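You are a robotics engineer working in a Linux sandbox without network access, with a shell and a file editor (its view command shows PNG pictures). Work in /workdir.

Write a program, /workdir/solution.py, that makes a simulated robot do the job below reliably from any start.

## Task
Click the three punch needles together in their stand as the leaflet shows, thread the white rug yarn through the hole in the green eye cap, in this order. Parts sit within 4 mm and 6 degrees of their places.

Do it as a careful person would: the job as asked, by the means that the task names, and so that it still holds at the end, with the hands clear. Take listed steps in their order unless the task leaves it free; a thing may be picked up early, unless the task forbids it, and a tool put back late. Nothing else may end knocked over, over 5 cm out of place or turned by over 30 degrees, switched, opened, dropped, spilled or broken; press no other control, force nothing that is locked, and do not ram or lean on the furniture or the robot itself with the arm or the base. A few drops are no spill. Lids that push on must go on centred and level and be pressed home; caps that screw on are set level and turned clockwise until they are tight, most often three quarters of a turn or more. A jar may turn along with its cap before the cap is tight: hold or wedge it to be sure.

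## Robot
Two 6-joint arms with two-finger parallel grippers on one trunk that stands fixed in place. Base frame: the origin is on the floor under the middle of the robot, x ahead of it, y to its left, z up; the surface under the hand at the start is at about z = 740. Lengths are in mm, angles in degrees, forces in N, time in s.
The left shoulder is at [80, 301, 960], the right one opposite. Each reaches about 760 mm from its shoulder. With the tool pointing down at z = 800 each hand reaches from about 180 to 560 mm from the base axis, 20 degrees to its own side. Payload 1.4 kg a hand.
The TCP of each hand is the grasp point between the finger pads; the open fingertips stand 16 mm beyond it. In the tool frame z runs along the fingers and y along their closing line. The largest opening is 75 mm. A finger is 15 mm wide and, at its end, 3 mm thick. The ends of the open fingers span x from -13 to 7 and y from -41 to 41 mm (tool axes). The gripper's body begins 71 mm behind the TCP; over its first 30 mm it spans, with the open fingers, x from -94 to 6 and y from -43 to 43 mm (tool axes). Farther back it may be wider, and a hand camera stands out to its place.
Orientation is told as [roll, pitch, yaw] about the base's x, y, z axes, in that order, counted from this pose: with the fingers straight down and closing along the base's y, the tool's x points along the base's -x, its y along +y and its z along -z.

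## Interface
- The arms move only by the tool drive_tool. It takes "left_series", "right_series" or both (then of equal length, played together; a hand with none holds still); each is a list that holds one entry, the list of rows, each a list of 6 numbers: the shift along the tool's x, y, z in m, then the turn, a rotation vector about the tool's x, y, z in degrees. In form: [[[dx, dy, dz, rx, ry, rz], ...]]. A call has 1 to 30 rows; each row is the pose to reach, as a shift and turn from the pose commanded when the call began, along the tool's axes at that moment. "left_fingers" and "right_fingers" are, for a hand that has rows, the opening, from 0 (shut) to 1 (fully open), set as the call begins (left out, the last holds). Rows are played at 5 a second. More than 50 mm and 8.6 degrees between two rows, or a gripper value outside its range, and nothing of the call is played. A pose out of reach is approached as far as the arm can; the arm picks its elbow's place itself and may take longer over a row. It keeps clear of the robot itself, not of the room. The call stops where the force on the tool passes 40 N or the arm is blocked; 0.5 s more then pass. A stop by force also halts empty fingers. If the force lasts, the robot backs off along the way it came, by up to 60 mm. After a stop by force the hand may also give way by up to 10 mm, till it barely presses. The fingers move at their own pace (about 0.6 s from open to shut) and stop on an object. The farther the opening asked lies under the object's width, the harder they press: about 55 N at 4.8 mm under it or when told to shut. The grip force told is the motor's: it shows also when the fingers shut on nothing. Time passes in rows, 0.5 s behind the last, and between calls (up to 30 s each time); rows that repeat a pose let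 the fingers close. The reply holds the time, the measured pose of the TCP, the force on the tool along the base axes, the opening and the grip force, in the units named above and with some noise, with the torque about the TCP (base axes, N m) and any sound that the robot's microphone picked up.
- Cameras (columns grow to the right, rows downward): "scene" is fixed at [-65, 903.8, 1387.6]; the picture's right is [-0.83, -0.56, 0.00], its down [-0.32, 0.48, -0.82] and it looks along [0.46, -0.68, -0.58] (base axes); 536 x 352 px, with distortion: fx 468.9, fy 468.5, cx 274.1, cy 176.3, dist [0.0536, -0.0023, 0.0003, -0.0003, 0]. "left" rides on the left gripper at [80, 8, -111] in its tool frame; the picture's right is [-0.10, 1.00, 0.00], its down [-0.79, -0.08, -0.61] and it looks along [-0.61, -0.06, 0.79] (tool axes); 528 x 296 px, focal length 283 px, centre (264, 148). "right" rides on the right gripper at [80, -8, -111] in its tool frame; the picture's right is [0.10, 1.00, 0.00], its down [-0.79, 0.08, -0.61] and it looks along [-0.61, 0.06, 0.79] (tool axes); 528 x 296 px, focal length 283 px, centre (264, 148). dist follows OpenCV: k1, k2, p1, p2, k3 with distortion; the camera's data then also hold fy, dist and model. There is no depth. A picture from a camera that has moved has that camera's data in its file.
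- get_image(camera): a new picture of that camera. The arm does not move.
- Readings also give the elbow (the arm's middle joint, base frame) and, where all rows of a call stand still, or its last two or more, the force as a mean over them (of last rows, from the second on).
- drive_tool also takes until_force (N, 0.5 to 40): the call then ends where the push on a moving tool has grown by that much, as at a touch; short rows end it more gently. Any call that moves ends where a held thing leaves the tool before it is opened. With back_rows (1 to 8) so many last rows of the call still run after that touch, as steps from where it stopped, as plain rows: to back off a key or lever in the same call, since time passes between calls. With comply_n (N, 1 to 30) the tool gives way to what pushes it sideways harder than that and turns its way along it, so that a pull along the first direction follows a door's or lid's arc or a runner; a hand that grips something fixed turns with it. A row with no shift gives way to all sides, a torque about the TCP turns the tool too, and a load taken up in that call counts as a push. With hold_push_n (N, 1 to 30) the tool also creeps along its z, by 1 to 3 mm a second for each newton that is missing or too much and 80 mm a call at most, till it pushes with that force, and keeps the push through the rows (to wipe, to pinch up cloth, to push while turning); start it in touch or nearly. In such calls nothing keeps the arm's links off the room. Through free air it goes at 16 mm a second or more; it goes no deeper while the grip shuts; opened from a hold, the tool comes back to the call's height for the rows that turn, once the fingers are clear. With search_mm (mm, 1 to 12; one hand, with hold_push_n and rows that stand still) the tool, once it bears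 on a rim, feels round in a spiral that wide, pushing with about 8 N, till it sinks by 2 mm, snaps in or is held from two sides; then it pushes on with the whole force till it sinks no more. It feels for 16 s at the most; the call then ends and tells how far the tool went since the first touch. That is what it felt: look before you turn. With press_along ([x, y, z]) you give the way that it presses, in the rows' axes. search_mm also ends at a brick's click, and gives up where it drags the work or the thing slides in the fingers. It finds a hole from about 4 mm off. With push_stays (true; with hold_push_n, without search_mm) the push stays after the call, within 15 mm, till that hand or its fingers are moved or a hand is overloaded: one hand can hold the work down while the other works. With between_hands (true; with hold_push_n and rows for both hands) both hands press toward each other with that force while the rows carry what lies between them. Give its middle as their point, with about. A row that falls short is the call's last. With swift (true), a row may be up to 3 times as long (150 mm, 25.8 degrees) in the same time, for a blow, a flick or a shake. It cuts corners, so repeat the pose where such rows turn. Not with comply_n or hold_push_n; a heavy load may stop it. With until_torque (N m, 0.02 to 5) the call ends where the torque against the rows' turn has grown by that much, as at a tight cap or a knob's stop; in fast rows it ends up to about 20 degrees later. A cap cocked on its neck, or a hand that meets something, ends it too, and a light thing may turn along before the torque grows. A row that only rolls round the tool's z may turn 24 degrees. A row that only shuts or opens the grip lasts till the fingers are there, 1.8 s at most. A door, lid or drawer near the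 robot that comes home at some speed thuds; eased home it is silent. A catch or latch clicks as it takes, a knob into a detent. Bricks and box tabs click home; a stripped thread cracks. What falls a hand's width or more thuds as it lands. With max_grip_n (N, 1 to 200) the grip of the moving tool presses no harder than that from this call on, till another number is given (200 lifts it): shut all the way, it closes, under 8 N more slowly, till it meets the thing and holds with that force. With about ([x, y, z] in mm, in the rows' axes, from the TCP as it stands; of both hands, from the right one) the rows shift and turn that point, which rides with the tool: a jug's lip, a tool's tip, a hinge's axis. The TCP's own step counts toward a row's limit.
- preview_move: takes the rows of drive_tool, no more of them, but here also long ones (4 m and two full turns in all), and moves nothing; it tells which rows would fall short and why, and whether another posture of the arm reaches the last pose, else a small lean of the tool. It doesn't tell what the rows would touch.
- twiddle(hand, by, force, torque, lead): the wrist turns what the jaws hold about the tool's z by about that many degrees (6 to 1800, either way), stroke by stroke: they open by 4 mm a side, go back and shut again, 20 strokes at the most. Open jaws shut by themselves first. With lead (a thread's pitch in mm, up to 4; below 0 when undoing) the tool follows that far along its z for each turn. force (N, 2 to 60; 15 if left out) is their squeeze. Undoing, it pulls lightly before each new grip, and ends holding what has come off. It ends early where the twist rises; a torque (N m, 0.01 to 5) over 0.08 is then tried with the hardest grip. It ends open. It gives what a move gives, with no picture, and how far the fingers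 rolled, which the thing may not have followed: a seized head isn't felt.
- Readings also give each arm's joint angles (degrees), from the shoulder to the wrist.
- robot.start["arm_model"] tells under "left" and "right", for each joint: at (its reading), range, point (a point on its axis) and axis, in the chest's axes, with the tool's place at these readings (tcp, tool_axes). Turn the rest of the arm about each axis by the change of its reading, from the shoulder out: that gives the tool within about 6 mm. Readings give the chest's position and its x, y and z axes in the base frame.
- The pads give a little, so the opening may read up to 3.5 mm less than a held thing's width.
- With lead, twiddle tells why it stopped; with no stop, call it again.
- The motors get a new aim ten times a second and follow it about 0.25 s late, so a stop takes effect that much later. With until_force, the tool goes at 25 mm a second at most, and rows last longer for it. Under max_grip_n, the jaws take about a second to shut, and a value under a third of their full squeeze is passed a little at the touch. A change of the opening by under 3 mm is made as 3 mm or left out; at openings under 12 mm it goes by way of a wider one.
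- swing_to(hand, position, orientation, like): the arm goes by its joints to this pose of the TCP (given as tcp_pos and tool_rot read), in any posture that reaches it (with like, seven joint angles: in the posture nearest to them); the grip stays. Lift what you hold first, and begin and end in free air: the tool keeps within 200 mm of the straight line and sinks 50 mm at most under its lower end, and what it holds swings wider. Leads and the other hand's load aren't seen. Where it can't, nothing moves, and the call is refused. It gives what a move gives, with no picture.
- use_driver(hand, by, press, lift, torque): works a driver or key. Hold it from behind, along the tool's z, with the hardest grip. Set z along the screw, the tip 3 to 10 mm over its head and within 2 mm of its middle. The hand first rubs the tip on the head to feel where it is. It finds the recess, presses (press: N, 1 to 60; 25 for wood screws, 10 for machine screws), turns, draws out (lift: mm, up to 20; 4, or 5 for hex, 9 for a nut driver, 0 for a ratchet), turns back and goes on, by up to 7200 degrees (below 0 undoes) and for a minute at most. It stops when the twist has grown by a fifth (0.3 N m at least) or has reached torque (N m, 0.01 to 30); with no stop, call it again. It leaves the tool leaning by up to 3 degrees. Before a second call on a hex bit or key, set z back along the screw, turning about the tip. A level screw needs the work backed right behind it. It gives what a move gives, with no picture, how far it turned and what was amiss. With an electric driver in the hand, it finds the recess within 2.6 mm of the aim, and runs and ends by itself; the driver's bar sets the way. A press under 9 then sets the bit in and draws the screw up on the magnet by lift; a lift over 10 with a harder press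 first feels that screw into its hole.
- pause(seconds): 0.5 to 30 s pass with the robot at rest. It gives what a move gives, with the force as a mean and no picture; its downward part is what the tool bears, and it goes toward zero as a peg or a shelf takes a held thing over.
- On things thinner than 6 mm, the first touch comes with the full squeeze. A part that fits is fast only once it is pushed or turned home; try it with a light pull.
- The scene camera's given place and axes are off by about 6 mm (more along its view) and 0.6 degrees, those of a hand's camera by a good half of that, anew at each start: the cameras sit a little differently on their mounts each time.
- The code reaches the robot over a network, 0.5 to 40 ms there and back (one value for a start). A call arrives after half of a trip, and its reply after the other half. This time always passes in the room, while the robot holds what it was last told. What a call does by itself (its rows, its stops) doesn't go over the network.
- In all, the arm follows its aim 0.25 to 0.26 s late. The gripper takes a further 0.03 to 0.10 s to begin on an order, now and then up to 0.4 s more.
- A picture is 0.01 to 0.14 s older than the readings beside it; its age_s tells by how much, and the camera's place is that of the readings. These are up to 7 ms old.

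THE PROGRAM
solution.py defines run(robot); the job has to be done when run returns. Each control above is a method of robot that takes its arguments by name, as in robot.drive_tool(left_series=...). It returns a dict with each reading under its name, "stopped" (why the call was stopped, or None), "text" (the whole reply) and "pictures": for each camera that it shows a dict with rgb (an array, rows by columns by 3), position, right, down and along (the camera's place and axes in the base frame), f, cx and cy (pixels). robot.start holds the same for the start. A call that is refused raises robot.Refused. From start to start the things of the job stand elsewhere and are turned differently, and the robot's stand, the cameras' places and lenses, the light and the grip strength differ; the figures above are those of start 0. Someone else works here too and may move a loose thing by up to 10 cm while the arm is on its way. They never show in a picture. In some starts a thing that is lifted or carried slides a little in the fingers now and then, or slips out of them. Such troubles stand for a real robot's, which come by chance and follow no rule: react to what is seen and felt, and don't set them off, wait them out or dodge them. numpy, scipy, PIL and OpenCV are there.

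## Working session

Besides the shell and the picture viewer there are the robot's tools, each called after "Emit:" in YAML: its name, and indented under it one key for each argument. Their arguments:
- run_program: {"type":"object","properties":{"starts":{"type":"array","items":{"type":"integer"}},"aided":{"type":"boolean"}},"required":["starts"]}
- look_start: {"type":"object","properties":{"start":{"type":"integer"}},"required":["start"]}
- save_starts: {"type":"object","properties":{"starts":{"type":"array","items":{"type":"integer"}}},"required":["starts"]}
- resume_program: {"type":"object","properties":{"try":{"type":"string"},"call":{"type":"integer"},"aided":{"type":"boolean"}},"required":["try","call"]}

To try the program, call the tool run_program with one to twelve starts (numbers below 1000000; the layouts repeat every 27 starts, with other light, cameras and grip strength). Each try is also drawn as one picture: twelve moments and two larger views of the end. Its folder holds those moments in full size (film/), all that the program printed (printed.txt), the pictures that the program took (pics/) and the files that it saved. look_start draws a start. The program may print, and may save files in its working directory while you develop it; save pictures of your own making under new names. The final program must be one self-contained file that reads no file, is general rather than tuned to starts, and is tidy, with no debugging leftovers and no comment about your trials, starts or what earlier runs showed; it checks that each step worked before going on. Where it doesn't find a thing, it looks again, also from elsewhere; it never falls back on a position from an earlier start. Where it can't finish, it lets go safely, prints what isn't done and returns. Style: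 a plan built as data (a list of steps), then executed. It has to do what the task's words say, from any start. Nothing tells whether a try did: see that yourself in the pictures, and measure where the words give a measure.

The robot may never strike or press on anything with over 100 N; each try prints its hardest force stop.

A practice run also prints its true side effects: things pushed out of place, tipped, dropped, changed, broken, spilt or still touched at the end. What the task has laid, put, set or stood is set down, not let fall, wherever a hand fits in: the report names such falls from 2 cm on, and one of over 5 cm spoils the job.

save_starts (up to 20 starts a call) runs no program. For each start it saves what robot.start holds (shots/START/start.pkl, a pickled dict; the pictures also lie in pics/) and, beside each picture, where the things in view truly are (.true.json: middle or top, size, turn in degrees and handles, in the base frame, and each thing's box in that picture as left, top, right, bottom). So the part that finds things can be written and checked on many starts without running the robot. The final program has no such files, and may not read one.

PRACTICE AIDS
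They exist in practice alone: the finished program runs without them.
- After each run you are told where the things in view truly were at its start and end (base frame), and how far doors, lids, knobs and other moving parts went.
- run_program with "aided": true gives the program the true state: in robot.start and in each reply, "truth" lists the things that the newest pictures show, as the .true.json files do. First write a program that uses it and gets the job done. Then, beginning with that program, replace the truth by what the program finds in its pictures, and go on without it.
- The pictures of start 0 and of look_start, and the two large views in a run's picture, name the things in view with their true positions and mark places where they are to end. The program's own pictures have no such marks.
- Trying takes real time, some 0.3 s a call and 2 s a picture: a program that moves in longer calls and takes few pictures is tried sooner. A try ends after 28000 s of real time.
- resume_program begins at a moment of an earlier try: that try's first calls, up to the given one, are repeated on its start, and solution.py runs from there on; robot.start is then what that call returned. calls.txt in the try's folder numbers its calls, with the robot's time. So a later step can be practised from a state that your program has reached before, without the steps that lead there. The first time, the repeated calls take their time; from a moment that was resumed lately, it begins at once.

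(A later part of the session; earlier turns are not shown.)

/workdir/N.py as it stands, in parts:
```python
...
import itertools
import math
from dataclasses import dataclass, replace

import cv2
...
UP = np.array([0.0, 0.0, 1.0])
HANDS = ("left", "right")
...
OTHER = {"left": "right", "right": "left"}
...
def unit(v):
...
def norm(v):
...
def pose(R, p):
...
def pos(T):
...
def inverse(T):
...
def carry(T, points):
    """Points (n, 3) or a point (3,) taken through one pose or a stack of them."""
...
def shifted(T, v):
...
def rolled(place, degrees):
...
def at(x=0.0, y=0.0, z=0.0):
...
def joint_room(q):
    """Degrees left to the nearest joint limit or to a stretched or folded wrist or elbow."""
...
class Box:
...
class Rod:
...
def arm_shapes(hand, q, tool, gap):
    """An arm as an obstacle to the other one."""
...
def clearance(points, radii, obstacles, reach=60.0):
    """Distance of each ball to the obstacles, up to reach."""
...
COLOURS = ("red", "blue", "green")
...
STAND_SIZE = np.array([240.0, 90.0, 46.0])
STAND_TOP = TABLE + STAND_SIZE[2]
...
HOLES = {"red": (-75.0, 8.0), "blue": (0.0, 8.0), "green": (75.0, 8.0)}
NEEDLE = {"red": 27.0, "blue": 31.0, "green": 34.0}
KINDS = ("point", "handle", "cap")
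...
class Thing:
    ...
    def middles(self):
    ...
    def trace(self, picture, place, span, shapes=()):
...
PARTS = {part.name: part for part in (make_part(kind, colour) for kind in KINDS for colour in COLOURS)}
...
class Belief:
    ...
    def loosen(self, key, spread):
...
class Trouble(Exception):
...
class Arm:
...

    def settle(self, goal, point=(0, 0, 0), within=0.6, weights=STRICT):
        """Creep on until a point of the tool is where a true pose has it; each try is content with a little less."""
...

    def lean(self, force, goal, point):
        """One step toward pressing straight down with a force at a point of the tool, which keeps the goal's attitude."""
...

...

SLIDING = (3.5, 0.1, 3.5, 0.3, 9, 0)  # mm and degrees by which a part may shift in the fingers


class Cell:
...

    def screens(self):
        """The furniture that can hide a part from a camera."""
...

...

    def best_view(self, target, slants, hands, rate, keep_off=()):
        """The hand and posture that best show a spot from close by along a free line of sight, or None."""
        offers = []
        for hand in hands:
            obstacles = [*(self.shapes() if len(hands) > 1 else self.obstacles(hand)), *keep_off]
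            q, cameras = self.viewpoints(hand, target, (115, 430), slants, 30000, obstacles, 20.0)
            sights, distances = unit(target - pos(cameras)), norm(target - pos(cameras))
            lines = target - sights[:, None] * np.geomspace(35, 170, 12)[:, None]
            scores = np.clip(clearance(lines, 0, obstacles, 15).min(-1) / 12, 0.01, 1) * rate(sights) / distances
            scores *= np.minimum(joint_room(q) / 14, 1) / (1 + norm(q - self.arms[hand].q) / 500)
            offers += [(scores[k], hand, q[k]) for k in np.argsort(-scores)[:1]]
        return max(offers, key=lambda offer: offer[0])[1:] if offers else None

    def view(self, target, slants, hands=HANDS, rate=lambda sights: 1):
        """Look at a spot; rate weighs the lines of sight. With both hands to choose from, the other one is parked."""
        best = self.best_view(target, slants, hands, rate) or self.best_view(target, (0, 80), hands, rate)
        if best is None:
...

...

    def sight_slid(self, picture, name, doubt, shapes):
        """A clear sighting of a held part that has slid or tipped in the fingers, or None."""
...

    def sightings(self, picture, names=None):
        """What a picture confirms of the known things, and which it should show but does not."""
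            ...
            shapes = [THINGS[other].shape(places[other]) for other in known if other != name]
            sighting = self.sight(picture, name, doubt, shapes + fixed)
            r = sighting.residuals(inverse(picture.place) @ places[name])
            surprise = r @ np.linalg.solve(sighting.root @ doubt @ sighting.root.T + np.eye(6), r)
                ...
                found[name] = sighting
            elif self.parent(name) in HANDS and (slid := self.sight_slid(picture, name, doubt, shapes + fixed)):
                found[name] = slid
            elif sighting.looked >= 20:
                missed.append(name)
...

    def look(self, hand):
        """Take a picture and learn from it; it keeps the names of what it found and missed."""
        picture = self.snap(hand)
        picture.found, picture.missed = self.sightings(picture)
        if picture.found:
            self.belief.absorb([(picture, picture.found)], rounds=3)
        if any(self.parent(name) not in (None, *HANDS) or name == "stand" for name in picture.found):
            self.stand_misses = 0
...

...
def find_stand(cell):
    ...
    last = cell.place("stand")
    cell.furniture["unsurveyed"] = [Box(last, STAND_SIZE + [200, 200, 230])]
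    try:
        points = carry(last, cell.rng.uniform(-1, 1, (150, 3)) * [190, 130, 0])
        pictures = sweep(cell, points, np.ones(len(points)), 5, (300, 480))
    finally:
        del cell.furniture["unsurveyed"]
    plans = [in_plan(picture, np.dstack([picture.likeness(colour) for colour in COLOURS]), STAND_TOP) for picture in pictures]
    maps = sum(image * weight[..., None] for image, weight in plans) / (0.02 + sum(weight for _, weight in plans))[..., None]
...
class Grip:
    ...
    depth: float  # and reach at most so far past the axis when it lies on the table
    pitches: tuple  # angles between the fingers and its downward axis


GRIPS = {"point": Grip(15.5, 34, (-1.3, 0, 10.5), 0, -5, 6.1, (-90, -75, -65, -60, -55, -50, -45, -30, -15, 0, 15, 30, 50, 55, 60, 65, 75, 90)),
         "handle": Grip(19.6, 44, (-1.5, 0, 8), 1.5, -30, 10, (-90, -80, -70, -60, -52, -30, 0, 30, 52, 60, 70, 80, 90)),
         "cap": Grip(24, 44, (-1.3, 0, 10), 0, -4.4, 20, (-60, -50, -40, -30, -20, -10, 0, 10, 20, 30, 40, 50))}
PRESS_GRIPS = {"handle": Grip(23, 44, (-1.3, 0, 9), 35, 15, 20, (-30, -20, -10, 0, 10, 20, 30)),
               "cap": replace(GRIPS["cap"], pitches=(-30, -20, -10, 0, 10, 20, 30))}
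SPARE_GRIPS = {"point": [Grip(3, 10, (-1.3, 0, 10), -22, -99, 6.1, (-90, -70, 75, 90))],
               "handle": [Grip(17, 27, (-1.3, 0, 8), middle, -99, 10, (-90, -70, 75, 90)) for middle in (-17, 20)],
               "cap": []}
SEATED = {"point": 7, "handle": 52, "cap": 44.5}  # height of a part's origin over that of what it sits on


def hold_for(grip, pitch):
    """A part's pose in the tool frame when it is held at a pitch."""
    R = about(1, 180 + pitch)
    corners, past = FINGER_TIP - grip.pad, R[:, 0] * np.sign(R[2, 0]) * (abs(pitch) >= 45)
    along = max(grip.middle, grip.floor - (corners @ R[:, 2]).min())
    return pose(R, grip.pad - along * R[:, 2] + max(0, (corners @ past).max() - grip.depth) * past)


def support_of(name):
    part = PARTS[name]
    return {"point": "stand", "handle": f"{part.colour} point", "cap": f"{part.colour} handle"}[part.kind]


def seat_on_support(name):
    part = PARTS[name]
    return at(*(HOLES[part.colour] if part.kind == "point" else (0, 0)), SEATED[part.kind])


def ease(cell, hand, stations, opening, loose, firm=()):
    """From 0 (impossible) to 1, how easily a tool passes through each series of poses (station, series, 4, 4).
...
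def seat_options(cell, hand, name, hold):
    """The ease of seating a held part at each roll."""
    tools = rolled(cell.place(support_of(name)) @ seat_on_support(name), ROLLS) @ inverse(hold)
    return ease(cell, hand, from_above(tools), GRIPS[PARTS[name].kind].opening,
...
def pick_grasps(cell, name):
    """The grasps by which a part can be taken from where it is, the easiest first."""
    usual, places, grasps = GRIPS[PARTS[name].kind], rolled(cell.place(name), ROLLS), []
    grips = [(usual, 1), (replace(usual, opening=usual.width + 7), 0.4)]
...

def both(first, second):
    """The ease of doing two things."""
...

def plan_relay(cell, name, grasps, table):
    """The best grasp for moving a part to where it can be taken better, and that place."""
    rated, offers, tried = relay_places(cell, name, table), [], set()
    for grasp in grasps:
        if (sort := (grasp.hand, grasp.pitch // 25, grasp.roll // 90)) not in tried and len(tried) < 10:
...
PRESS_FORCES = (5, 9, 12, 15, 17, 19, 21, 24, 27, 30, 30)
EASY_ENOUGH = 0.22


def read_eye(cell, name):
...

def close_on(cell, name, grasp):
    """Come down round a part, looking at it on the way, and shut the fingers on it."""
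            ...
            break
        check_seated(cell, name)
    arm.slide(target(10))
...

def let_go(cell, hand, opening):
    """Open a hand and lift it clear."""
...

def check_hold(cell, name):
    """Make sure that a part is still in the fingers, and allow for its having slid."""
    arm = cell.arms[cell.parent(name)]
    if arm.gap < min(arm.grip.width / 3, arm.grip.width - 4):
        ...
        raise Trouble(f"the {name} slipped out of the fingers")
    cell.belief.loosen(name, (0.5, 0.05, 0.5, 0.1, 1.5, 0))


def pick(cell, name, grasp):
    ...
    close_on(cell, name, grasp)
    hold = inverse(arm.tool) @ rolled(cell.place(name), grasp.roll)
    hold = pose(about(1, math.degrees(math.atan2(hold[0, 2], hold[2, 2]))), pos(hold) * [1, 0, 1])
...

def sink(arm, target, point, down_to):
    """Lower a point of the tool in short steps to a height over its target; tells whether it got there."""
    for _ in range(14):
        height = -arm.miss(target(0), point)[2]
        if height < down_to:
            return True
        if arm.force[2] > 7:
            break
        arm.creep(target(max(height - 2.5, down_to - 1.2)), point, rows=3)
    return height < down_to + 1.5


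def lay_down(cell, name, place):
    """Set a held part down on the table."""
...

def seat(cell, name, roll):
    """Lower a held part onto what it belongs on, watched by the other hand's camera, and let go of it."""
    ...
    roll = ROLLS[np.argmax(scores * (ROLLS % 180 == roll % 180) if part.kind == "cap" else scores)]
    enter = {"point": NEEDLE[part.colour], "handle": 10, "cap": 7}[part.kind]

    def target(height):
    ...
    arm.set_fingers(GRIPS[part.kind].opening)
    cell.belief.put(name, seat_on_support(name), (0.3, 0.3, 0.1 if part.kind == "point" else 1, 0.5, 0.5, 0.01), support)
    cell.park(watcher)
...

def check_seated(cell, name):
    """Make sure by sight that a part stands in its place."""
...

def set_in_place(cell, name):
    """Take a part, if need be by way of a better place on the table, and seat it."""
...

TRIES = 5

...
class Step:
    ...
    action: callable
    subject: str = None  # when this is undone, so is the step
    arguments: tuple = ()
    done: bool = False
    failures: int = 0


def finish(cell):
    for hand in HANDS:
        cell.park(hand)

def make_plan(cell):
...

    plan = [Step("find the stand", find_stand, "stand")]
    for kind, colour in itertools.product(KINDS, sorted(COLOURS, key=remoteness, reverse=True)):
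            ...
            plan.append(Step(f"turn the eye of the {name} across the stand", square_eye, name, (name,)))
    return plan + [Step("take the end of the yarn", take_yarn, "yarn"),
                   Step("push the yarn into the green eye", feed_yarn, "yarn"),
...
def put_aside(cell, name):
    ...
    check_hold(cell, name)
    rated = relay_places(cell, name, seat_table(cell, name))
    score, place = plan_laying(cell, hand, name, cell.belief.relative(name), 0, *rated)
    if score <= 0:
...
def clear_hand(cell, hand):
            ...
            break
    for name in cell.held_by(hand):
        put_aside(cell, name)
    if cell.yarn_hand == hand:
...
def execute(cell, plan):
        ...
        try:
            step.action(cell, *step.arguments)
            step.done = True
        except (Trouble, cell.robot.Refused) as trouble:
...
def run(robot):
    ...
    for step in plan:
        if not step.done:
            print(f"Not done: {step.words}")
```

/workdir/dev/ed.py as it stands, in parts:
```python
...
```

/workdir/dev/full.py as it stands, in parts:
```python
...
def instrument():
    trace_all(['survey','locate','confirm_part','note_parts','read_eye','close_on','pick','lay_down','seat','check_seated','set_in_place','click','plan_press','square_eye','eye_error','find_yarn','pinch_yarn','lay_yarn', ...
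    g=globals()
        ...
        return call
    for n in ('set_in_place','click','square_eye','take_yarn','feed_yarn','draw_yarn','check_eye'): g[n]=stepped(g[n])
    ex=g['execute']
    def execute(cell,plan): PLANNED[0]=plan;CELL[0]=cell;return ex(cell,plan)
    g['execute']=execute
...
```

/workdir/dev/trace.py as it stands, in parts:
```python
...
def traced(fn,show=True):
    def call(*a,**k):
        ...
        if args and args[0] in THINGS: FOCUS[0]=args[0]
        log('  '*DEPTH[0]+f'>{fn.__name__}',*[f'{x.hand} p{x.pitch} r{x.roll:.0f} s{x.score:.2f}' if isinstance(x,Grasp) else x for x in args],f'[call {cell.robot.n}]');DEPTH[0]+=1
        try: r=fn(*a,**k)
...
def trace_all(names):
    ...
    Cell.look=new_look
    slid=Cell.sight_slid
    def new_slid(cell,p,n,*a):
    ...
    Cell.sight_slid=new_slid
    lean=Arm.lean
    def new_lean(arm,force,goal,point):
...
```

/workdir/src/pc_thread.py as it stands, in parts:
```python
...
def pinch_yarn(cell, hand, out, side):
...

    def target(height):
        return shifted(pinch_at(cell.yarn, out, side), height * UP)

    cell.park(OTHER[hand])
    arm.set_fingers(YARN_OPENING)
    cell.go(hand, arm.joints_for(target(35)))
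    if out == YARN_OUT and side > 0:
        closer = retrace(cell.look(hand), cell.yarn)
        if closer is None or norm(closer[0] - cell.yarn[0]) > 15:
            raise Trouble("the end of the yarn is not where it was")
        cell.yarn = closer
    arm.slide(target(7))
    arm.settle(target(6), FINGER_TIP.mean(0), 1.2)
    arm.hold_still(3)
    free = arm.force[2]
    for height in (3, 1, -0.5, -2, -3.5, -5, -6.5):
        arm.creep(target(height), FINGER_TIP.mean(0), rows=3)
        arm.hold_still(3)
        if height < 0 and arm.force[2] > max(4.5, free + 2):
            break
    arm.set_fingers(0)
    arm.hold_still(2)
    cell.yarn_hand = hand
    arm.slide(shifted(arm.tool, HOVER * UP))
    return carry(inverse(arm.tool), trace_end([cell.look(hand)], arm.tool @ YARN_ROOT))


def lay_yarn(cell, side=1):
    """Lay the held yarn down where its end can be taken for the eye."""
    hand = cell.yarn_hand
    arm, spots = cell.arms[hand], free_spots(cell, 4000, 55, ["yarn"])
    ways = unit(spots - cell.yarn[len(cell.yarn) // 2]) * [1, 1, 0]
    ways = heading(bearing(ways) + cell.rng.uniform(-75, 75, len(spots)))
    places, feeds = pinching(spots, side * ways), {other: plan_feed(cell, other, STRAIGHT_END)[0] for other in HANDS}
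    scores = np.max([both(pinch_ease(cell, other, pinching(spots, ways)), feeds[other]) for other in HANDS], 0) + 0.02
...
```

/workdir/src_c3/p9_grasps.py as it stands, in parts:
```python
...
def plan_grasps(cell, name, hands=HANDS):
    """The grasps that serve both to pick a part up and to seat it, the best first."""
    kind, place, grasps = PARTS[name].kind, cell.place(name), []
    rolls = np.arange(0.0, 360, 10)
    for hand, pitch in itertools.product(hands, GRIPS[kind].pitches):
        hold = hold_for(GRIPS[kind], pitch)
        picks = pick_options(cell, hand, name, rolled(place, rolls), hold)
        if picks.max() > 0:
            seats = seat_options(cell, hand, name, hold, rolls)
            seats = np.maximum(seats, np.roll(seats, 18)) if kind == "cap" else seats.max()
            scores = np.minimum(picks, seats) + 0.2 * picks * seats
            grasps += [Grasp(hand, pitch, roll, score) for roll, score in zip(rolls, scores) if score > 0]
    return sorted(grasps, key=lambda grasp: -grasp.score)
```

View /workdir/v/m.png

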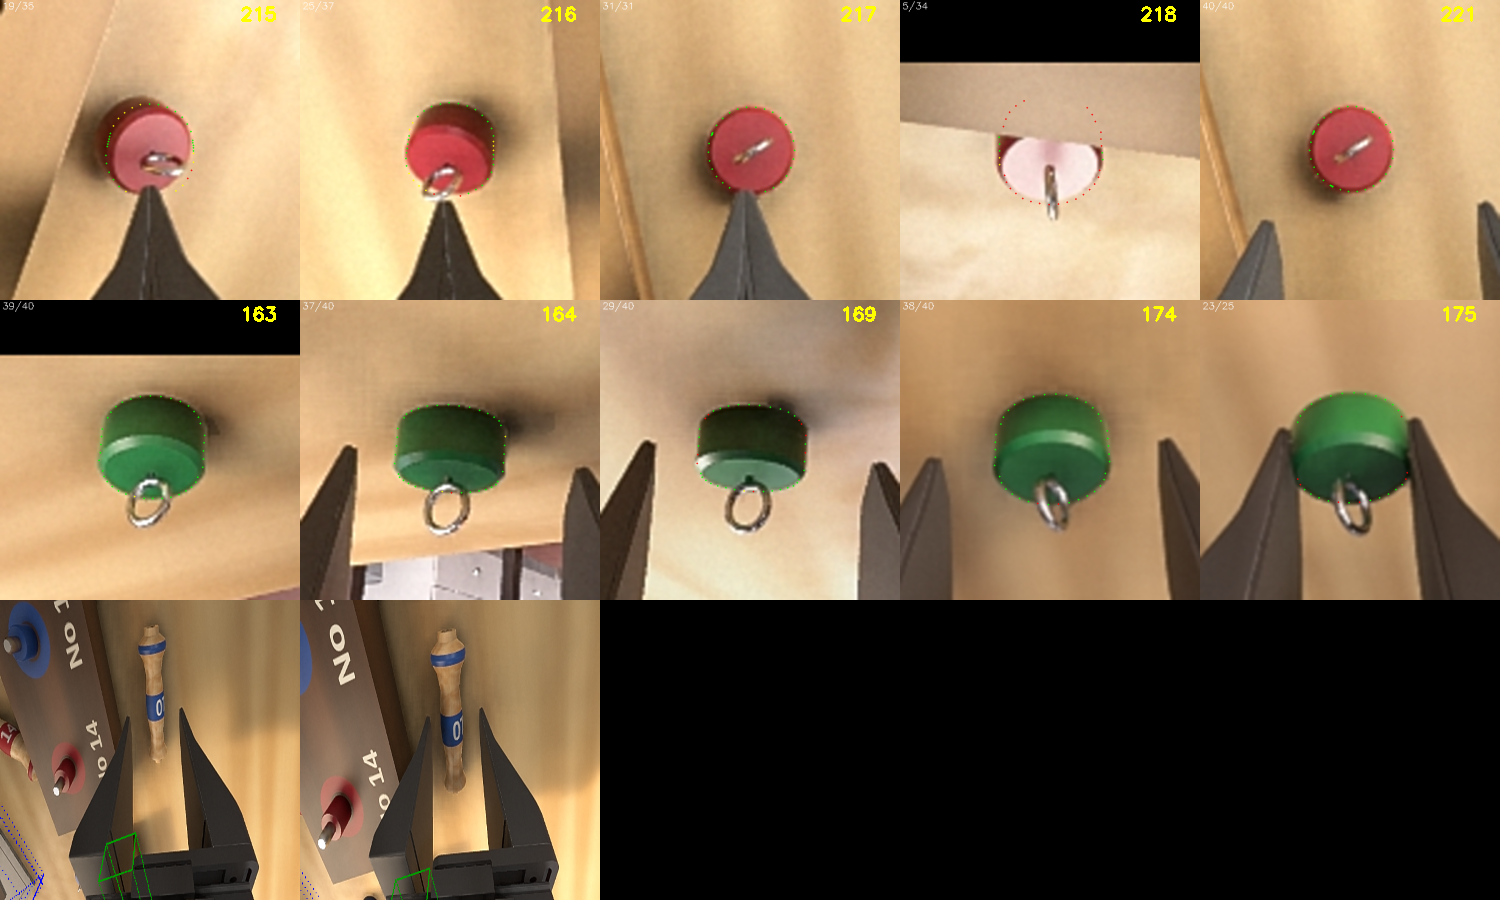

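```bash
cd /workdir && export OMP_NUM_THREADS=1 OPENBLAS_NUM_THREADS=1 && cp -r src src_c7
python3 - <<'E'
import sys;sys.path.insert(0,'dev')
from ed import *
sub('p0','import math\n','import math\nfrom contextlib import contextmanager\n')
# ---- arm
between('p6','    def settle(','    def lean(','''    def settle(self, goal, point=(0, 0, 0), within=0.6, weights=STRICT, give=0.0):
        """Creep on until a point of the tool is where a true pose has it; each try is content with a little less.

        Where the tool bears on something, the pose rises by up to give.
        """
        for allowed in within + 0.07 * np.arange(16):
            if norm(self.miss(goal, point) * weights * [1, 1, 1, 0.6, 0.6, 0.6]) < allowed:
                break
            if give > 0 and self.force[2] > 6:
                goal, give = shifted(goal, 1.2 * UP), give - 1.2
            self.creep(goal, point, weights)
            if norm(self.force) > 12 and norm(self.miss(goal, point)[:3]) > 2.5:
                self.bumps.append(self.tool)
                raise Trouble(f"something is in the way of the {self.hand} hand")

''')
# ---- cell
sub('p7','''
SLIDING = (3.5, 0.1, 3.5, 0.3, 9, 0)  # mm and degrees by which a part may shift in the fingers
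''','')
sub('p7','''    def screens(self):''','''    @contextmanager
    def supposing(self, shapes):
        """Count some more shapes as obstacles for a while."""
        self.furniture["supposed"] = shapes
        try:
            yield
        finally:
            del self.furniture["supposed"]

    def screens(self):''')
between('p7','    def best_view(','    def view(','''    def best_view(self, target, slants, hands, rate, keep_off=()):
        """The hand and posture that best show a spot from close by along a free line of sight, or None."""
        offers = []
        for hand in hands:
            obstacles = self.shapes() if len(hands) > 1 else self.obstacles(hand)
            q, cameras = self.viewpoints(hand, target, (115, 430), slants, 30000, obstacles, 20.0)
            apart = clearance(*self.arm_balls(hand, q, self.hand_balls(hand)), keep_off, 43).min(-1) > 42
            q, cameras = q[apart], cameras[apart]
            sights, distances = unit(target - pos(cameras)), norm(target - pos(cameras))
            lines = target - sights[:, None] * np.geomspace(35, 170, 12)[:, None]
            scores = np.clip(clearance(lines, 0, obstacles, 15).min(-1) / 12, 0.01, 1) * rate(sights) / distances
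            scores *= np.minimum(joint_room(q) / 14, 1) / (1 + norm(q - self.arms[hand].q) / 500)
            offers += [(scores[k], hand, q[k]) for k in np.argsort(-scores)[:1]]
        return max(offers, key=lambda offer: offer[0])[1:] if offers else None

''')
between('p7','    def sight_slid(','    def sightings(','')
sub('p7','''            sighting = self.sight(picture, name, doubt, shapes + fixed)
''','''            tips = (0, -14, 14) if self.parent(name) in HANDS and doubt[4, 4] > 36 else (0,)
            sighting = max((self.sight(picture, name, doubt, shapes + fixed, tipped) for tipped in tips),
                           key=lambda seen: seen.hits)
''')
sub('p7','''            elif self.parent(name) in HANDS and (slid := self.sight_slid(picture, name, doubt, shapes + fixed)):
                found[name] = slid
''','')
sub('p7','''    def look(self, hand):
        """Take a picture and learn from it; it keeps the names of what it found and missed."""
        picture = self.snap(hand)
        picture.found, picture.missed = self.sightings(picture)
        if picture.found:
            self.belief.absorb([(picture, picture.found)], rounds=3)
''','''    def look(self, hand, new_hold=False):
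        """Take a picture and learn from it; it keeps the names of what it found and missed.

        What the hand itself holds always looks the same to it, so that counts only once for each hold.
        """
        picture = self.snap(hand)
        picture.found, picture.missed = self.sightings(picture)
        if news := {name: seen for name, seen in picture.found.items() if new_hold or self.parent(name) != hand}:
            self.belief.absorb([(picture, news)], rounds=3)
''')
sub('p8_s','''    cell.furniture["unsurveyed"] = [Box(last, STAND_SIZE + [200, 200, 230])]
    try:
        points = carry(last, cell.rng.uniform(-1, 1, (150, 3)) * [190, 130, 0])
        pictures = sweep(cell, points, np.ones(len(points)), 5, (300, 480))
    finally:
        del cell.furniture["unsurveyed"]
''','''    with cell.supposing([Box(last, STAND_SIZE + [200, 200, 230])]):
        points = carry(last, cell.rng.uniform(-1, 1, (150, 3)) * [190, 130, 0])
        pictures = sweep(cell, points, np.ones(len(points)), 5, (300, 480))
''')
# ---- grasps
between('p9','    pitches: tuple  # angles','SEATED =','''    pitches: tuple  # angles between the fingers and its downward axis
    ahead: float = 0.0  # leaning fingers reach so much farther past its axis
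    skew: float = 0.0  # degrees by which the fingers stand askew to it as it lies
    liking: float = 1.0


def both_ways(*angles):
    return tuple(sorted({*angles, *(-angle for angle in angles)}))


PAD = (-1.3, 0, 10)
GRIPS = {"point": Grip(15.5, 34, (-1.3, 0, 10.5), 0, -5, 6.1, both_ways(0, 15, 30, 45, 50, 55, 60, 65, 75, 90)),
         "handle": Grip(19.6, 44, (-1.5, 0, 8), 1.5, -30, 9, both_ways(0, 30, 52, 60, 70, 80, 90)),
         "cap": Grip(24, 44, PAD, 0, -4.4, 20, both_ways(0, 10, 20, 30, 40, 50), ahead=3)}
PRESS_GRIPS = {"handle": Grip(23, 44, (-1.3, 0, 9), 35, 15, 20, both_ways(0, 10, 20, 30)),
               "cap": Grip(24, 44, PAD, 0, -4.4, 20, both_ways(0, 10, 20, 30))}
SPARE_GRIPS = {  # these serve only to move a lying part to a better place
    kind: [Grip(width, width + 8 + abs(skew) / 3, PAD, middle, -99, depth, both_ways(46, 55, 65, 77, 90), skew=skew,
                liking=liking * min(1, depth / 6) / (1 + abs(skew) / 50))
           for (width, middle, liking), depth, skew in itertools.product(places, depths, both_ways(0, 20, 35))]
    for kind, places, depths in (("point", [(15.5, 0, 0.5), (3, -22, 0.3)], (6, 4)),
                                 ("handle", [(19.6, 1.5, 0.5), (17, -17, 0.4), (17, 20, 0.4)], (8, 5)), ("cap", [], ()))}
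''')
between('p9','    corners, past = FINGER_TIP','def support_of','''    corners, past = FINGER_TIP - grip.pad, R[:, 0] * np.sign(R[2, 0])
    along = max(grip.middle, grip.floor - (corners @ R[:, 2]).min())
    back = max(0, (corners @ past).max() - grip.depth) * (abs(pitch) >= 45) - grip.ahead * min(1, abs(pitch) / 30)
    return pose(R, grip.pad - along * R[:, 2] + back * past)


def as_gripped(place, grip, roll):
    """The place that a part takes up in fingers that stand at a roll round it."""
    pivot = at(*carry(place, grip.middle * UP))
    return rolled(rolled(pivot, grip.skew) @ inverse(pivot) @ place, roll)


''')
sub('p9','''def ease(cell''','''def seat_of(cell, name):
    """Where a part belongs, going by what is in place already."""
    support = support_of(name)
    placed = support == "stand" or support in cell.known() and cell.parent(support) == support_of(support)
    return (cell.place(support) if placed else seat_of(cell, support)) @ seat_on_support(name)


def ease(cell''')
sub('p9','rolled(cell.place(support_of(name)) @ seat_on_support(name), ROLLS) @ inverse(hold)','rolled(seat_of(cell, name), ROLLS) @ inverse(hold)')
between('p9','    usual, places, grasps = GRIPS','def both(first','''    kind, place, grasps = PARTS[name].kind, cell.place(name), []
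    usual = [GRIPS[kind], replace(GRIPS[kind], opening=GRIPS[kind].width + 7, liking=0.4)]
    for grips in (usual, SPARE_GRIPS[kind]):
        for hand, grip in itertools.product(HANDS, grips):
            for pitch in grip.pitches:
                scores = pick_options(cell, hand, name, as_gripped(place, grip, ROLLS), hold_for(grip, pitch), grip.opening)
                scores *= grip.liking * (1 - abs(pitch) / 150 * (kind == "cap"))
                grasps += [Grasp(hand, grip, pitch, roll, score) for roll, score in zip(ROLLS, scores) if score > 0]
        if any(grasp.score > 0.3 for grasp in grasps) or abs(place[2, 2]) > 0.5:
            break
    return sorted(grasps, key=lambda grasp: -grasp.score)


''')
sub('p9','''def plan_relay(cell, name, grasps, table):
    """The best grasp for moving a part to where it can be taken better, and that place."""
    rated, offers, tried = relay_places(cell, name, table), [], set()
''','''def plan_relay(cell, name, grasps, rated):
    """The best grasp for moving a part to one of some rated places, and that place."""
    offers, tried = [], set()
''')
# ---- steps
sub('pa','EASY_ENOUGH = 0.22\n','EASY_ENOUGH = 0.22\nSLIDING = (3.5, 0.1, 3.5, 0.3, 9, 0)  # mm and degrees by which a part may shift in the fingers\n')
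between('pa','def close_on(','def let_go(','''def seen_in_place(cell, name):
    """Whether a part shows where it is believed to be, from any of a few sides."""
    target, rate = carry(cell.place(name), cell.thing(name).middles().mean(0)), lambda sights: 1
    slants = (0, 45) if cell.parent(name) is None else (0, 30) if PARTS[name].kind == "point" else (48, 70)
    for _ in range(4):
        picture = cell.view(target, slants, rate=rate)
        if name in picture.found:
            return True
        rate = from_elsewhere(picture, target)
    return False


def check_place(cell, name):
    """Make sure by sight that a part is where it should be, and else give up its place."""
    if not seen_in_place(cell, name):
        cell.check_stand(2 if cell.parent(name) else math.inf)
        cell.forget(name)
        raise Trouble(f"the {name} is not where it should be", name)


def close_on(cell, name, grasp):
    """Come down round a part, looking at it on the way, and shut the fingers on it."""
    hand, arm, grip, hold = grasp.hand, cell.arms[grasp.hand], grasp.grip, hold_for(grasp.grip, grasp.pitch)

    def target(height):
        return shifted(as_gripped(cell.place(name), grip, grasp.roll) @ inverse(hold), height * UP)

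    for checked in (False, True):
        cell.park(OTHER[hand])
        arm.set_fingers(grip.opening)
        cell.go(hand, arm.joints_for(target(HOVER)))
        missed = name in cell.look(hand).missed
        if checked or not (cell.stand_misses if cell.parent(name) else missed):
            break
        check_place(cell, name)
    arm.slide(target(10))
    cell.look(hand)
    arm.slide(target(1), free=False)
    arm.settle(target(0), grip.pad, 1.0, give=3.5)
    arm.grip = grip
    arm.set_fingers(0)
    arm.hold_still(2)
    if not -3.5 < arm.gap - grip.width < 1.5 + abs(grip.skew) / 3:
        arm.bumps.append(arm.tool)
        raise Trouble(f"the fingers did not shut on the {name}")


''')
sub('pa','''    """Make sure that a part is still in the fingers, and allow for its having slid."""''','''    """Make sure that a part is still in the fingers."""''')
sub('pa','    cell.belief.loosen(name, (0.5, 0.05, 0.5, 0.1, 1.5, 0))\n','    cell.belief.loosen(name, (0.25, 0.02, 0.25, 0.05, 0.7, 0))\n')
sub('pa','hold = inverse(arm.tool) @ rolled(cell.place(name), grasp.roll)','hold = inverse(arm.tool) @ as_gripped(cell.place(name), grasp.grip, grasp.roll)')
sub('pa','''    check_hold(cell, name)
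    cell.look(grasp.hand)
''','''    check_hold(cell, name)
    cell.look(grasp.hand, new_hold=True)
''')
between('pa','def sink(','def lay_down(','''def sink(arm, target, point, down_to):
    """Lower a point of the tool in short steps to a height over its target; gives the height that it got to."""
    for _ in range(14):
        height = -arm.miss(target(0), point)[2]
        if height < down_to or arm.force[2] > 7:
            break
        arm.creep(target(max(height - 2.5, down_to - 1.2)), point, rows=3)
    return height


''')
between('pa','    def target(height):\n        place = rolled(cell.place(support)','    check_hold(cell, name)\n    arm.set_fingers(GRIPS','''    def target(height):
        return shifted(rolled(seat_of(cell, name), roll) @ inverse(cell.belief.relative(name)), height * UP)

    def mouth():
        return carry(cell.belief.relative(name), [0, 0, part.stages[0, 0]])

    cell.go(hand, arm.joints_for(target(enter + 25)))
    for attempt in range(3):
        check_hold(cell, name)
        cell.look(hand)
        arm.slide(target(enter + 12))
        eyes = bring_watcher(cell, hand, carry(arm.tool, mouth()) - 6 * UP, target(0))
        pictures = [cell.look(eye) for eye in eyes]
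        if attempt or not any(name in picture.found for picture in pictures[:1 if name in pictures[0].missed else 2]):
            cell.belief.loosen(name, SLIDING)
            if not any([name in cell.look(eye, new_hold=True).found for eye in eyes]):
                raise Trouble(f"the {name} does not sit in the fingers as it did")
        cell.check_stand()
        for _ in range(2):
            arm.settle(target(enter + 4), mouth(), 0.8)
            check_hold(cell, name)
            for eye in eyes:
                cell.look(eye)
        arm.settle(target(enter + 3), mouth(), 1.0)
        if part.kind == "point":
            arm.slide(target(enter - 7), free=False, pace=4)
            if -arm.miss(target(enter - 7), mouth())[2] < 4:
                arm.slide(target(8), free=False, pace=6)
        if sink(arm, target, mouth(), aim) < enough:
            break
        arm.slide(target(enter + 15))
    else:
        raise Trouble(f"the {name} does not go on")
''')
sub('pa','''    enter = {"point": NEEDLE[part.colour], "handle": 10, "cap": 7}[part.kind]
''','''    enter, aim, enough = {"point": (NEEDLE[part.colour], 7, 14), "handle": (10, 2.2, 3.7), "cap": (7, 2.2, 3.7)}[part.kind]
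''')
sub('pa','''def seat(cell, name, roll):''','''def bring_watcher(cell, hand, spot, lowered):
    """Have the other hand's camera look at a spot from the side, clear of a hand on its way down; gives the cameras."""
    arm = cell.arms[hand]
    own = pos(arm.tool @ cell.belief.mounts[hand])
    keep_off = cell.arm_shapes(hand) + arm_shapes(hand, arm.joints_for(lowered), lowered, arm.grip.opening) + [Rod(own, spot, 0)]

    def rate(sights):
        return (0.3 + norm(np.cross(sights, unit(spot - own))) ** 2) * np.minimum(0.4 - sights[:, 2], 1)

    if best := cell.best_view(spot, (35, 80), (OTHER[hand],), rate, keep_off):
        cell.go(*best)
        return [OTHER[hand], hand]
    return [hand]


def seat(cell, name, roll):''')
sub('pa','(0.3, 0.3, 0.1 if part.kind == "point" else 1, 0.5, 0.5, 0.01), support)','(0.5, 0.5, 0.1 if part.kind == "point" else 1, 0.8, 0.8, 0.01), support)')
between('pa','def check_seated(','def set_in_place(','''def make_handy(cell, name, colours):
    """Move a part to a better place while that is possible, if the needles of some colours would bar the way to it."""
    feet = [carry(cell.place("stand"), [*HOLES[colour], 0]) for colour in colours]
    needles = [Rod(foot, foot + 110 * UP, 14) for foot in feet]
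    for _ in range(2):
        if name not in cell.known():
            locate(cell, name)
        with cell.supposing(needles):
            later = max([grasp.score for grasp in pick_grasps(cell, name)], default=0)
        grasps = pick_grasps(cell, name) if later < EASY_ENOUGH else []
        if not grasps or grasps[0].score < 1.5 * later:
            return
        locate(cell, name)
        grasps, table = pick_grasps(cell, name), seat_table(cell, name)
        with cell.supposing(needles):
            rated = relay_places(cell, name, table)
        if grasps and (relay := plan_relay(cell, name, grasps, rated))[0].score > later:
            pick(cell, name, relay[0])
            lay_down(cell, name, relay[1])


''')
sub('pa','plan_relay(cell, name, grasps, table)\n        if carrier','plan_relay(cell, name, grasps, relay_places(cell, name, table))\n        if carrier')
sub('pa','check_seated(','check_place(',9)
s=open('src/pc_thread.py').read();print('check_seated' in s, 'sink(' in s)
# ---- plan
between('pd','    subject: str = None','def finish(','''    subject: str = None  # when this is undone, so is the step
    arguments: tuple = ()
    stage: str = ""  # within a stage, the steps on one subject need not wait for those on another
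    needed: bool = True
    done: bool = False
    failures: int = 0


''')
between('pd','    plan = [Step("find the stand"','    return plan + [','''    plan, colours = [Step("find the stand", find_stand, "stand")], sorted(COLOURS, key=remoteness, reverse=True)
    for kind in KINDS:
        if kind == "handle":
            loose = [(f"{colours[k]} handle", colours[:k]) for k in (1, 2)] + [(f"{colour} cap", colours) for colour in colours]
            plan += [Step(f"lay the {name} handy", make_handy, None, (name, before), needed=False) for name, before in loose]
        for name in (f"{colour} {kind}" for colour in colours):
            plan.append(Step(f"put the {name} in its place", set_in_place, name, (name,), kind))
            if kind != "point":
                plan.append(Step(f"click the {name} home", click, name, (name,), kind))
            if kind == "cap":
                plan.append(Step(f"turn the eye of the {name} across the stand", square_eye, name, (name,), kind))
''')
between('pd','    score, place = plan_laying(cell, hand','    for name in cell.held_by(hand):\n        put_aside','''    for height in (0, 5, 12):
        score, place = plan_laying(cell, hand, name, cell.belief.relative(name), 0, shifted(places, height * UP), scores)
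        if score > 0:
            return lay_down(cell, name, place)
    raise Trouble(f"there is no place to lay the {name}")


def back_off(cell, hand, empty):
    """Lift a hand out from among the things; an empty one close to the other arm goes the way that parts them most."""
    arm, other = cell.arms[hand], cell.arm_shapes(OTHER[hand])
    ways = np.array([HOVER * UP, HOVER / 3 * UP])
    if empty and clearance(*cell.arm_balls(hand, arm.q, cell.hand_balls(hand)), other).min() < 40:
        ways = unit(cell.rng.normal(size=(150, 3)) + 0.5 * UP) * HOVER
        q = arm.joints_for(shifted(arm.tool, np.array([0.15, 0.5, 1])[:, None, None] * ways))
        ways = ways[np.argsort(-np.nan_to_num(cell.room(hand, q, cell.obstacles(hand), reach=60).sum(0), nan=-999))]
    elif pos(arm.tool)[2] > STAND_TOP + 150:
        return
    for way in ways[joint_room(arm.joints_for(shifted(arm.tool, ways))) > 0][:1]:
        arm.slide(shifted(arm.tool, way), pace=8)


def clear_hand(cell, hand):
    """Leave a hand empty and out of the way, with what it held laid down."""
    arm = cell.arms[hand]
    if np.abs(arm.q - PARK).max() < 3:
        return
    empty = not cell.held_by(hand) and cell.yarn_hand != hand
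    if empty and arm.opening == 0 and arm.gap > 2:
        arm.set_fingers(arm.gap + 16)
    back_off(cell, hand, empty)
''')
sub('pd','rated = relay_places(cell, name, seat_table(cell, name))','places, scores = relay_places(cell, name, seat_table(cell, name))')
between('pd','def execute(','        try:\n            step.action','''def next_step(plan):
    """The first step that is not done; one that has failed twice lets the others of its stage go first."""
    waiting = [step for step in plan if not step.done and (step.needed or step.failures < 2)]
    ready = [step for k, step in enumerate(waiting) if k == 0 or step.stage and step.stage == waiting[0].stage
             and all(earlier.subject != step.subject for earlier in waiting[:k])]
    return min(ready, key=lambda step: step.failures // 2, default=None)


def execute(cell, plan):
    """Do the steps, until all are done or one keeps failing; tells whether all are."""
    while step := next_step(plan):
        if step.failures >= TRIES:
            return False
''')
sub('pd','        if not step.done:\n            print','        if step.needed and not step.done:\n            print')
sub('pd','TRIES = 5','TRIES = 6')
between('dev/trace.py','    slid=Cell.sight_slid','    lean=Arm.lean','')
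sub('dev/full.py',"'check_seated'","'check_place','make_handy'")
sub('dev/full.py',"for n in ('set_in_place',","for n in ('make_handy','set_in_place',")
sub('dev/trace.py',"f'{x.hand} p{x.pitch} r{x.roll:.0f} s{x.score:.2f}' if","f'{x.hand} p{x.pitch} r{x.roll:.0f} s{x.score:.2f} w{x.grip.width} o{x.grip.opening:.0f} d{x.grip.depth} k{x.grip.skew}' if")
E
python3 build.py && python3 -c "import N" && cat src/pc*.py
```

```text
False False
# ---------------------------------------------------------------- threading the eye

YARN_ROOT = at(7, 0, 14.3)  # where yarn that was pinched off the table leaves the fingers, in the tool frame
YARN_PAD = np.array([-2.0, 0, 10])  # where the fingers take an end that stands free
YARN_OUT, YARN_OPENING, PULL_LENGTH, ENOUGH_THROUGH = 32, 14.0, 65.0, 40.0
STRAIGHT_END = carry(YARN_ROOT, np.arange(YARN_OUT)[:, None] * [1, 0, 0])


def eye_of(cell):
    """The middle of the eye, with x along its hole."""
    return cell.place(EYED) @ at(z=EYE_CENTRE)


def eye_shapes(cell):
    return [cell.shape(EYED), Box(eye_of(cell), np.array([2.0, 2 * EYE_RADIUS + 2, 2 * EYE_RADIUS + 2]))]


def frame_toward(way):
    """The attitude of a tool that points down with its x along a direction."""
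    return frame_along(way)[..., [2, 0, 1]] * [1, -1, -1]


def scatter_about(rng, frame, limits, count):
    """Random attitudes, turned from a frame about its z, y and x in turn by at most the limits."""
    z, y, x = (rng.uniform(-1, 1, (count, 3)) * limits).T
    return frame @ about(2, z) @ about(1, y) @ about(0, x)


def offering(attitudes, point, spot):
    """Tool poses that bring a point of the tool to a spot."""
    return pose(attitudes, spot - spin(attitudes, point))


def plan_take(cell, hand, far, firm):
    """The score and the tool pose of the best way to pinch an end that has come through the eye."""
    count, rng, along = 4000, cell.rng, unit(far[-1] - far[0])
    attitudes = scatter_about(rng, frame_toward(along), (0, 0, 100), count) @ about(2, rng.uniform(-30, 30, count))
    attitudes = attitudes @ about(1, rng.uniform(-65, 65, count)) @ about(2, rng.choice([0, 180], count))
    spots = rng.integers(len(far) // 3, len(far) - 1, count)
    tools = offering(attitudes, YARN_PAD, far[spots])
    scores = ease(cell, hand, np.array([tools @ at(z=-30), tools, shifted(tools, 15 * along)]), YARN_OPENING,
                  cell.shapes([EYED, "yarn"]), eye_shapes(cell) + firm)
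    scores *= np.minimum(1, (len(far) - spots) / 9) * (1 - np.abs(attitudes[..., 1] @ along))
    return scores.max(), tools[scores.argmax()]


def plan_feed(cell, hand, held):
    """The score, direction and attitude of the best way to push an end, held as given, into the eye.

    A way counts for more when the other hand can take the end over behind the eye.
    """
    eye, offers = eye_of(cell), [(0, None, None)]
    for way, liking in ((rot(eye)[:, 0], 1), (-rot(eye)[:, 0], 0.7)):
        attitudes = scatter_about(cell.rng, frame_toward(way), (38, 38, 125), 6000)
        slant = np.hypot(angle_between(spin(attitudes, held[-1] - held[-9]), way), 0.6 * angle_between(attitudes[..., 0], way))
        attitudes, slant = attitudes[slant < 40], slant[slant < 40]
        inside = offering(attitudes, held[4], pos(eye))
        stations = np.array([offering(attitudes, held[-1], pos(eye) - 14 * way), inside, inside @ at(-4, 0, -30)])
        scores = ease(cell, hand, stations, 3.0, cell.shapes([EYED, "yarn"]), eye_shapes(cell)) / (1 + (slant / 22) ** 2)
        scores *= liking * np.minimum(1 - attitudes[:, 2, 2] / 1.3, 1)
        for _ in range(3):
            if scores.max(initial=0) > 0:
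                k = scores.argmax()
                holder = arm_shapes(hand, cell.arms[hand].joints_for(inside[k]), inside[k], 0)
                take, _ = plan_take(cell, OTHER[hand], carry(inside[k], held[4:]), holder)
                offers.append((scores[k] * min(1, 0.4 + 1.5 * take), way, attitudes[k]))
                scores *= angle_between(attitudes[..., 2], attitudes[k, :, 2]) > 25
    return max(offers, key=lambda offer: offer[0])


def plan_pull(cell, hand, way):
    """The end pose of the best way for a pinching hand to draw the yarn on, away from the eye."""
    count, rng, tool = 2500, cell.rng, cell.arms[hand].tool
    aside, length = rng.uniform(-75, 75, count), rng.uniform(0.2, 1, count) * PULL_LENGTH
    slope, bend = rng.uniform(-0.7, 0.2, count), rng.normal(size=(count, 3)) * 20
    moves = length[:, None] * unit(heading(bearing(way) + aside) + slope[:, None] * UP)
    stations = [offering(turn(f * bend) @ rot(tool), YARN_PAD, carry(tool, YARN_PAD) + f * moves) for f in (0.2, 0.4, 0.7, 1)]
    scores = ease(cell, hand, np.array([*stations, stations[-1] @ at(z=-25)]), 6.0, cell.shapes([EYED, "yarn"]), eye_shapes(cell))
    scores *= (length / PULL_LENGTH) ** 2 / (1 + (aside / 70) ** 2 + (slope + 0.45) ** 2 + (norm(bend) / 100) ** 2)
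    if not scores.any():
        raise Trouble("there is no room to draw the yarn on")
    return stations[-1][scores.argmax()]


def pinching(spots, ways):
    """Tool poses with the fingertips on the table at spots and with x along directions."""
    return offering(frame_toward(ways), FINGER_TIP.mean(0), spots * [1, 1, 0] + (TABLE + 0.5) * UP)


def pinch_at(line, out, side):
    """The pose that pinches a line so far from its end, which then stands out on the given side of the tool's x."""
    front, back = point_along(line, [out, out + 14])
    return pinching((front + back) / 2, side * (front - back))


def pinch_ease(cell, hand, tools):
    return ease(cell, hand, from_above(shifted(tools, 3.5 * UP)), YARN_OPENING, cell.shapes(["yarn"]))


def pinch_yarn(cell, hand, out, side):
    """Pinch the yarn off the table, and tell how much of it then stands out before the fingers."""
    arm = cell.arms[hand]

    def target(height):
        return shifted(pinch_at(cell.yarn, out, side), height * UP)

    cell.park(OTHER[hand])
    arm.set_fingers(YARN_OPENING)
    cell.go(hand, arm.joints_for(target(35)))
    if out == YARN_OUT and side > 0:
        closer = retrace(cell.look(hand), cell.yarn)
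        if closer is None or norm(closer[0] - cell.yarn[0]) > 15:
            raise Trouble("the end of the yarn is not where it was")
        cell.yarn = closer
    arm.slide(target(7))
    arm.settle(target(6), FINGER_TIP.mean(0), 1.2)
    arm.hold_still(3)
    free = arm.force[2]
    for height in (3, 1, -0.5, -2, -3.5, -5, -6.5):
        arm.creep(target(height), FINGER_TIP.mean(0), rows=3)
        arm.hold_still(3)
        if height < 0 and arm.force[2] > max(4.5, free + 2):
            break
    arm.set_fingers(0)
    arm.hold_still(2)
    cell.yarn_hand = hand
    arm.slide(shifted(arm.tool, HOVER * UP))
    return carry(inverse(arm.tool), trace_end([cell.look(hand)], arm.tool @ YARN_ROOT))


def lay_yarn(cell, side=1):
    """Lay the held yarn down where its end can be taken for the eye."""
    hand = cell.yarn_hand
    arm, spots = cell.arms[hand], free_spots(cell, 4000, 55, ["yarn"])
    ways = unit(spots - cell.yarn[len(cell.yarn) // 2]) * [1, 1, 0]
    ways = heading(bearing(ways) + cell.rng.uniform(-75, 75, len(spots)))
    places, feeds = pinching(spots, side * ways), {other: plan_feed(cell, other, STRAIGHT_END)[0] for other in HANDS}
    scores = np.max([both(pinch_ease(cell, other, pinching(spots, ways)), feeds[other]) for other in HANDS], 0) + 0.02
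    for drawn in (0, -50):
        scores = np.minimum(scores, pinch_ease(cell, hand, shifted(places, drawn * ways)))
    scores /= 1 + (norm(spots - cell.yarn[-1]) / 450) ** 6 + norm(spots - cell.yarn[0]) / 1000
    if not scores.any():
        raise Trouble("there is no place to lay the yarn")
    place, way = places[scores.argmax()], ways[scores.argmax()]
    cell.go(hand, arm.joints_for(shifted(place, HOVER * UP - 50 * way)), 20.0)
    arm.slide(shifted(place, 8 * UP - 50 * way), shifted(place, 4 * UP))
    cell.yarn_hand, cell.yarn = None, carry(place, FINGER_TIP.mean(0)) + np.arange(YARN_OUT + 7, -30, -4)[:, None] * way
    let_go(cell, hand, YARN_OPENING)


def take_yarn(cell):
    """Take the yarn near its end with a hand that can bring it to the eye, if need be by way of a better place."""
    feeds = {hand: plan_feed(cell, hand, STRAIGHT_END)[0] for hand in HANDS}
    for relays_left in (3, 2, 1, 0):
        find_yarn(cell)
        outs = [out for out in (YARN_OUT, 70, 110, 160, 220) if out == YARN_OUT or out + 20 < length_of(cell.yarn)]
        ways = {(hand, out, side): pinch_ease(cell, hand, pinch_at(cell.yarn, out, side)[None])[0]
                for hand, out, side in itertools.product(HANDS, outs, (1, -1))}
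        score, hand = max((both(ways[hand, YARN_OUT, 1], feeds[hand]), hand) for hand in HANDS)
        direct = score > (min(EASY_ENOUGH, 0.6 * max(feeds.values())) if relays_left else 0)
        hand, out, side = (hand, YARN_OUT, 1) if direct else max(ways, key=lambda way: min(ways[way], 0.3) / way[1])
        if ways[hand, out, side] <= 0:
            break
        held = pinch_yarn(cell, hand, out, side)
        if direct and 20 < len(held) < 48:
            return
        lay_yarn(cell, side)
    raise Trouble("the end of the yarn cannot be taken", "yarn")


def beyond_eye(cell, way, hands):
    """The yarn behind the eye, from there to its tip; None unless it passes through the hole."""
    pictures = watch(cell, pos(eye_of(cell)) + 8 * way, way, hands)
    root, local = pose(frame_toward(way), pos(eye_of(cell))), grid(np.arange(-3.0, 7), 12)
    value = yarn_likeness(pictures, carry(root, local)).mean(0)
    crossing = local[3].reshape(-1, 3)[value.argmax()]
    if value.max() < 0.35 or norm(crossing) > 4.5:
        return None
    return trace_end(pictures, root @ pose(about(1, -25), crossing), 20)


def feed_yarn(cell):
    """Push the held end into the eye as far as the fingers can go."""
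    hand = cell.yarn_hand
    arm, watcher = cell.arms[hand], OTHER[hand]
    held = carry(inverse(arm.tool), trace_end([cell.look(hand)], arm.tool @ YARN_ROOT))
    way, attitude = None, None

    def target(point, before):
        return offering(attitude, point, pos(eye_of(cell)) - before * way)

    for _ in range(6):
        if not 16 < len(held) < 52:
            raise Trouble("the yarn has slipped in the fingers", "yarn")
        if way is None or angle_between(attitude @ (held[-1] - held[-9]), way) > 30:
            _, way, attitude = plan_feed(cell, hand, held)
            if way is None:
                raise Trouble("the yarn cannot be brought to the eye", "yarn")
            cell.park(watcher)
            cell.go(hand, arm.joints_for(shifted(target(held[-1], 22), 12 * UP)), 20.0)
        cell.look(hand)
        arm.slide(target(held[-1], 14))
        pictures = [cell.look(hand), *watch(cell, carry(arm.tool, held[len(held) // 2]), way, (watcher,))]
        held = carry(inverse(arm.tool), trace_end(pictures, arm.tool @ YARN_ROOT))
        if len(held) <= 16 or angle_between(attitude @ (held[-1] - held[-9]), way) > 40:
            continue
        arm.settle(target(held[-1], 4), held[-1], 0.9, LAX)
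        for point in (*held[-4:8:-6], held[4]):
            arm.creep(target(point, 0), point, LAX, 5)
        far = beyond_eye(cell, way, (watcher,))
        if far is not None and length_of(far) > 0.5 * len(held):
            cell.yarn_way, cell.far_end = way, far
            return
        arm.slide(target(held[-1], 14), pace=5)
    raise Trouble("the yarn does not go into the eye", "yarn")


def leave_yarn(cell, hand):
    """Let go of the yarn at the eye and back away from it."""
    arm = cell.arms[hand]
    arm.set_fingers(8)
    cell.yarn_hand = None
    arm.slide(arm.tool @ at(-3, 0, -27), pace=5)
    cell.park(hand)


def hanging_end(cell):
    """The end of the yarn behind the eye, once no hand holds it."""
    for _ in range(3):
        far = beyond_eye(cell, cell.yarn_way, HANDS)
        if far is not None and len(far) >= 5:
            return far
    cell.far_end = None
    raise Trouble("the yarn has come out of the eye", "yarn")


def draw_yarn(cell):
    """Take the end behind the eye and draw it on until it hangs there by itself."""
    way, far = cell.yarn_way, cell.far_end
    top = pos(eye_of(cell)) - 20 * UP
    cell.furniture["yarn"] = [Rod(top + 25 * side * way, top + 45 * side * way - 130 * UP, 12) for side in (-1, 1)]
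    for _ in range(5):
        holder = cell.yarn_hand
        firm = cell.arm_shapes(holder) if holder else []
        (score, tool), hand = max(((plan_take(cell, hand, far, firm), hand) for hand in HANDS if hand != holder),
                                  key=lambda offer: offer[0][0])
        if score > (0.08 if holder else 0):
            arm, grasp = cell.arms[hand], inverse(eye_of(cell)) @ tool
            if not holder:
                cell.park(OTHER[hand])
            arm.set_fingers(YARN_OPENING)
            cell.go(hand, arm.joints_for(tool @ at(z=-30)))
            cell.look(hand)
            arm.slide(eye_of(cell) @ grasp @ at(z=-10), pace=6)
            cell.look(hand)
            arm.slide(eye_of(cell) @ grasp, pace=4)
            arm.settle(eye_of(cell) @ grasp, YARN_PAD, 1.2, LAX)
            arm.set_fingers(0)
            if holder:
                leave_yarn(cell, holder)
            arm.slide(plan_pull(cell, hand, way), pace=5)
            holder = hand
        if holder:
            leave_yarn(cell, holder)
        far = cell.far_end = hanging_end(cell)
        if length_of(far) > ENOUGH_THROUGH:
            return
    raise Trouble("the yarn cannot be drawn far enough through the eye")


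def check_eye(cell):
    """Turn the threaded eye back if the yarn has turned it, and see that the yarn still hangs in it."""
    square_eye(cell, EYED)
    cell.far_end = hanging_end(cell)
```

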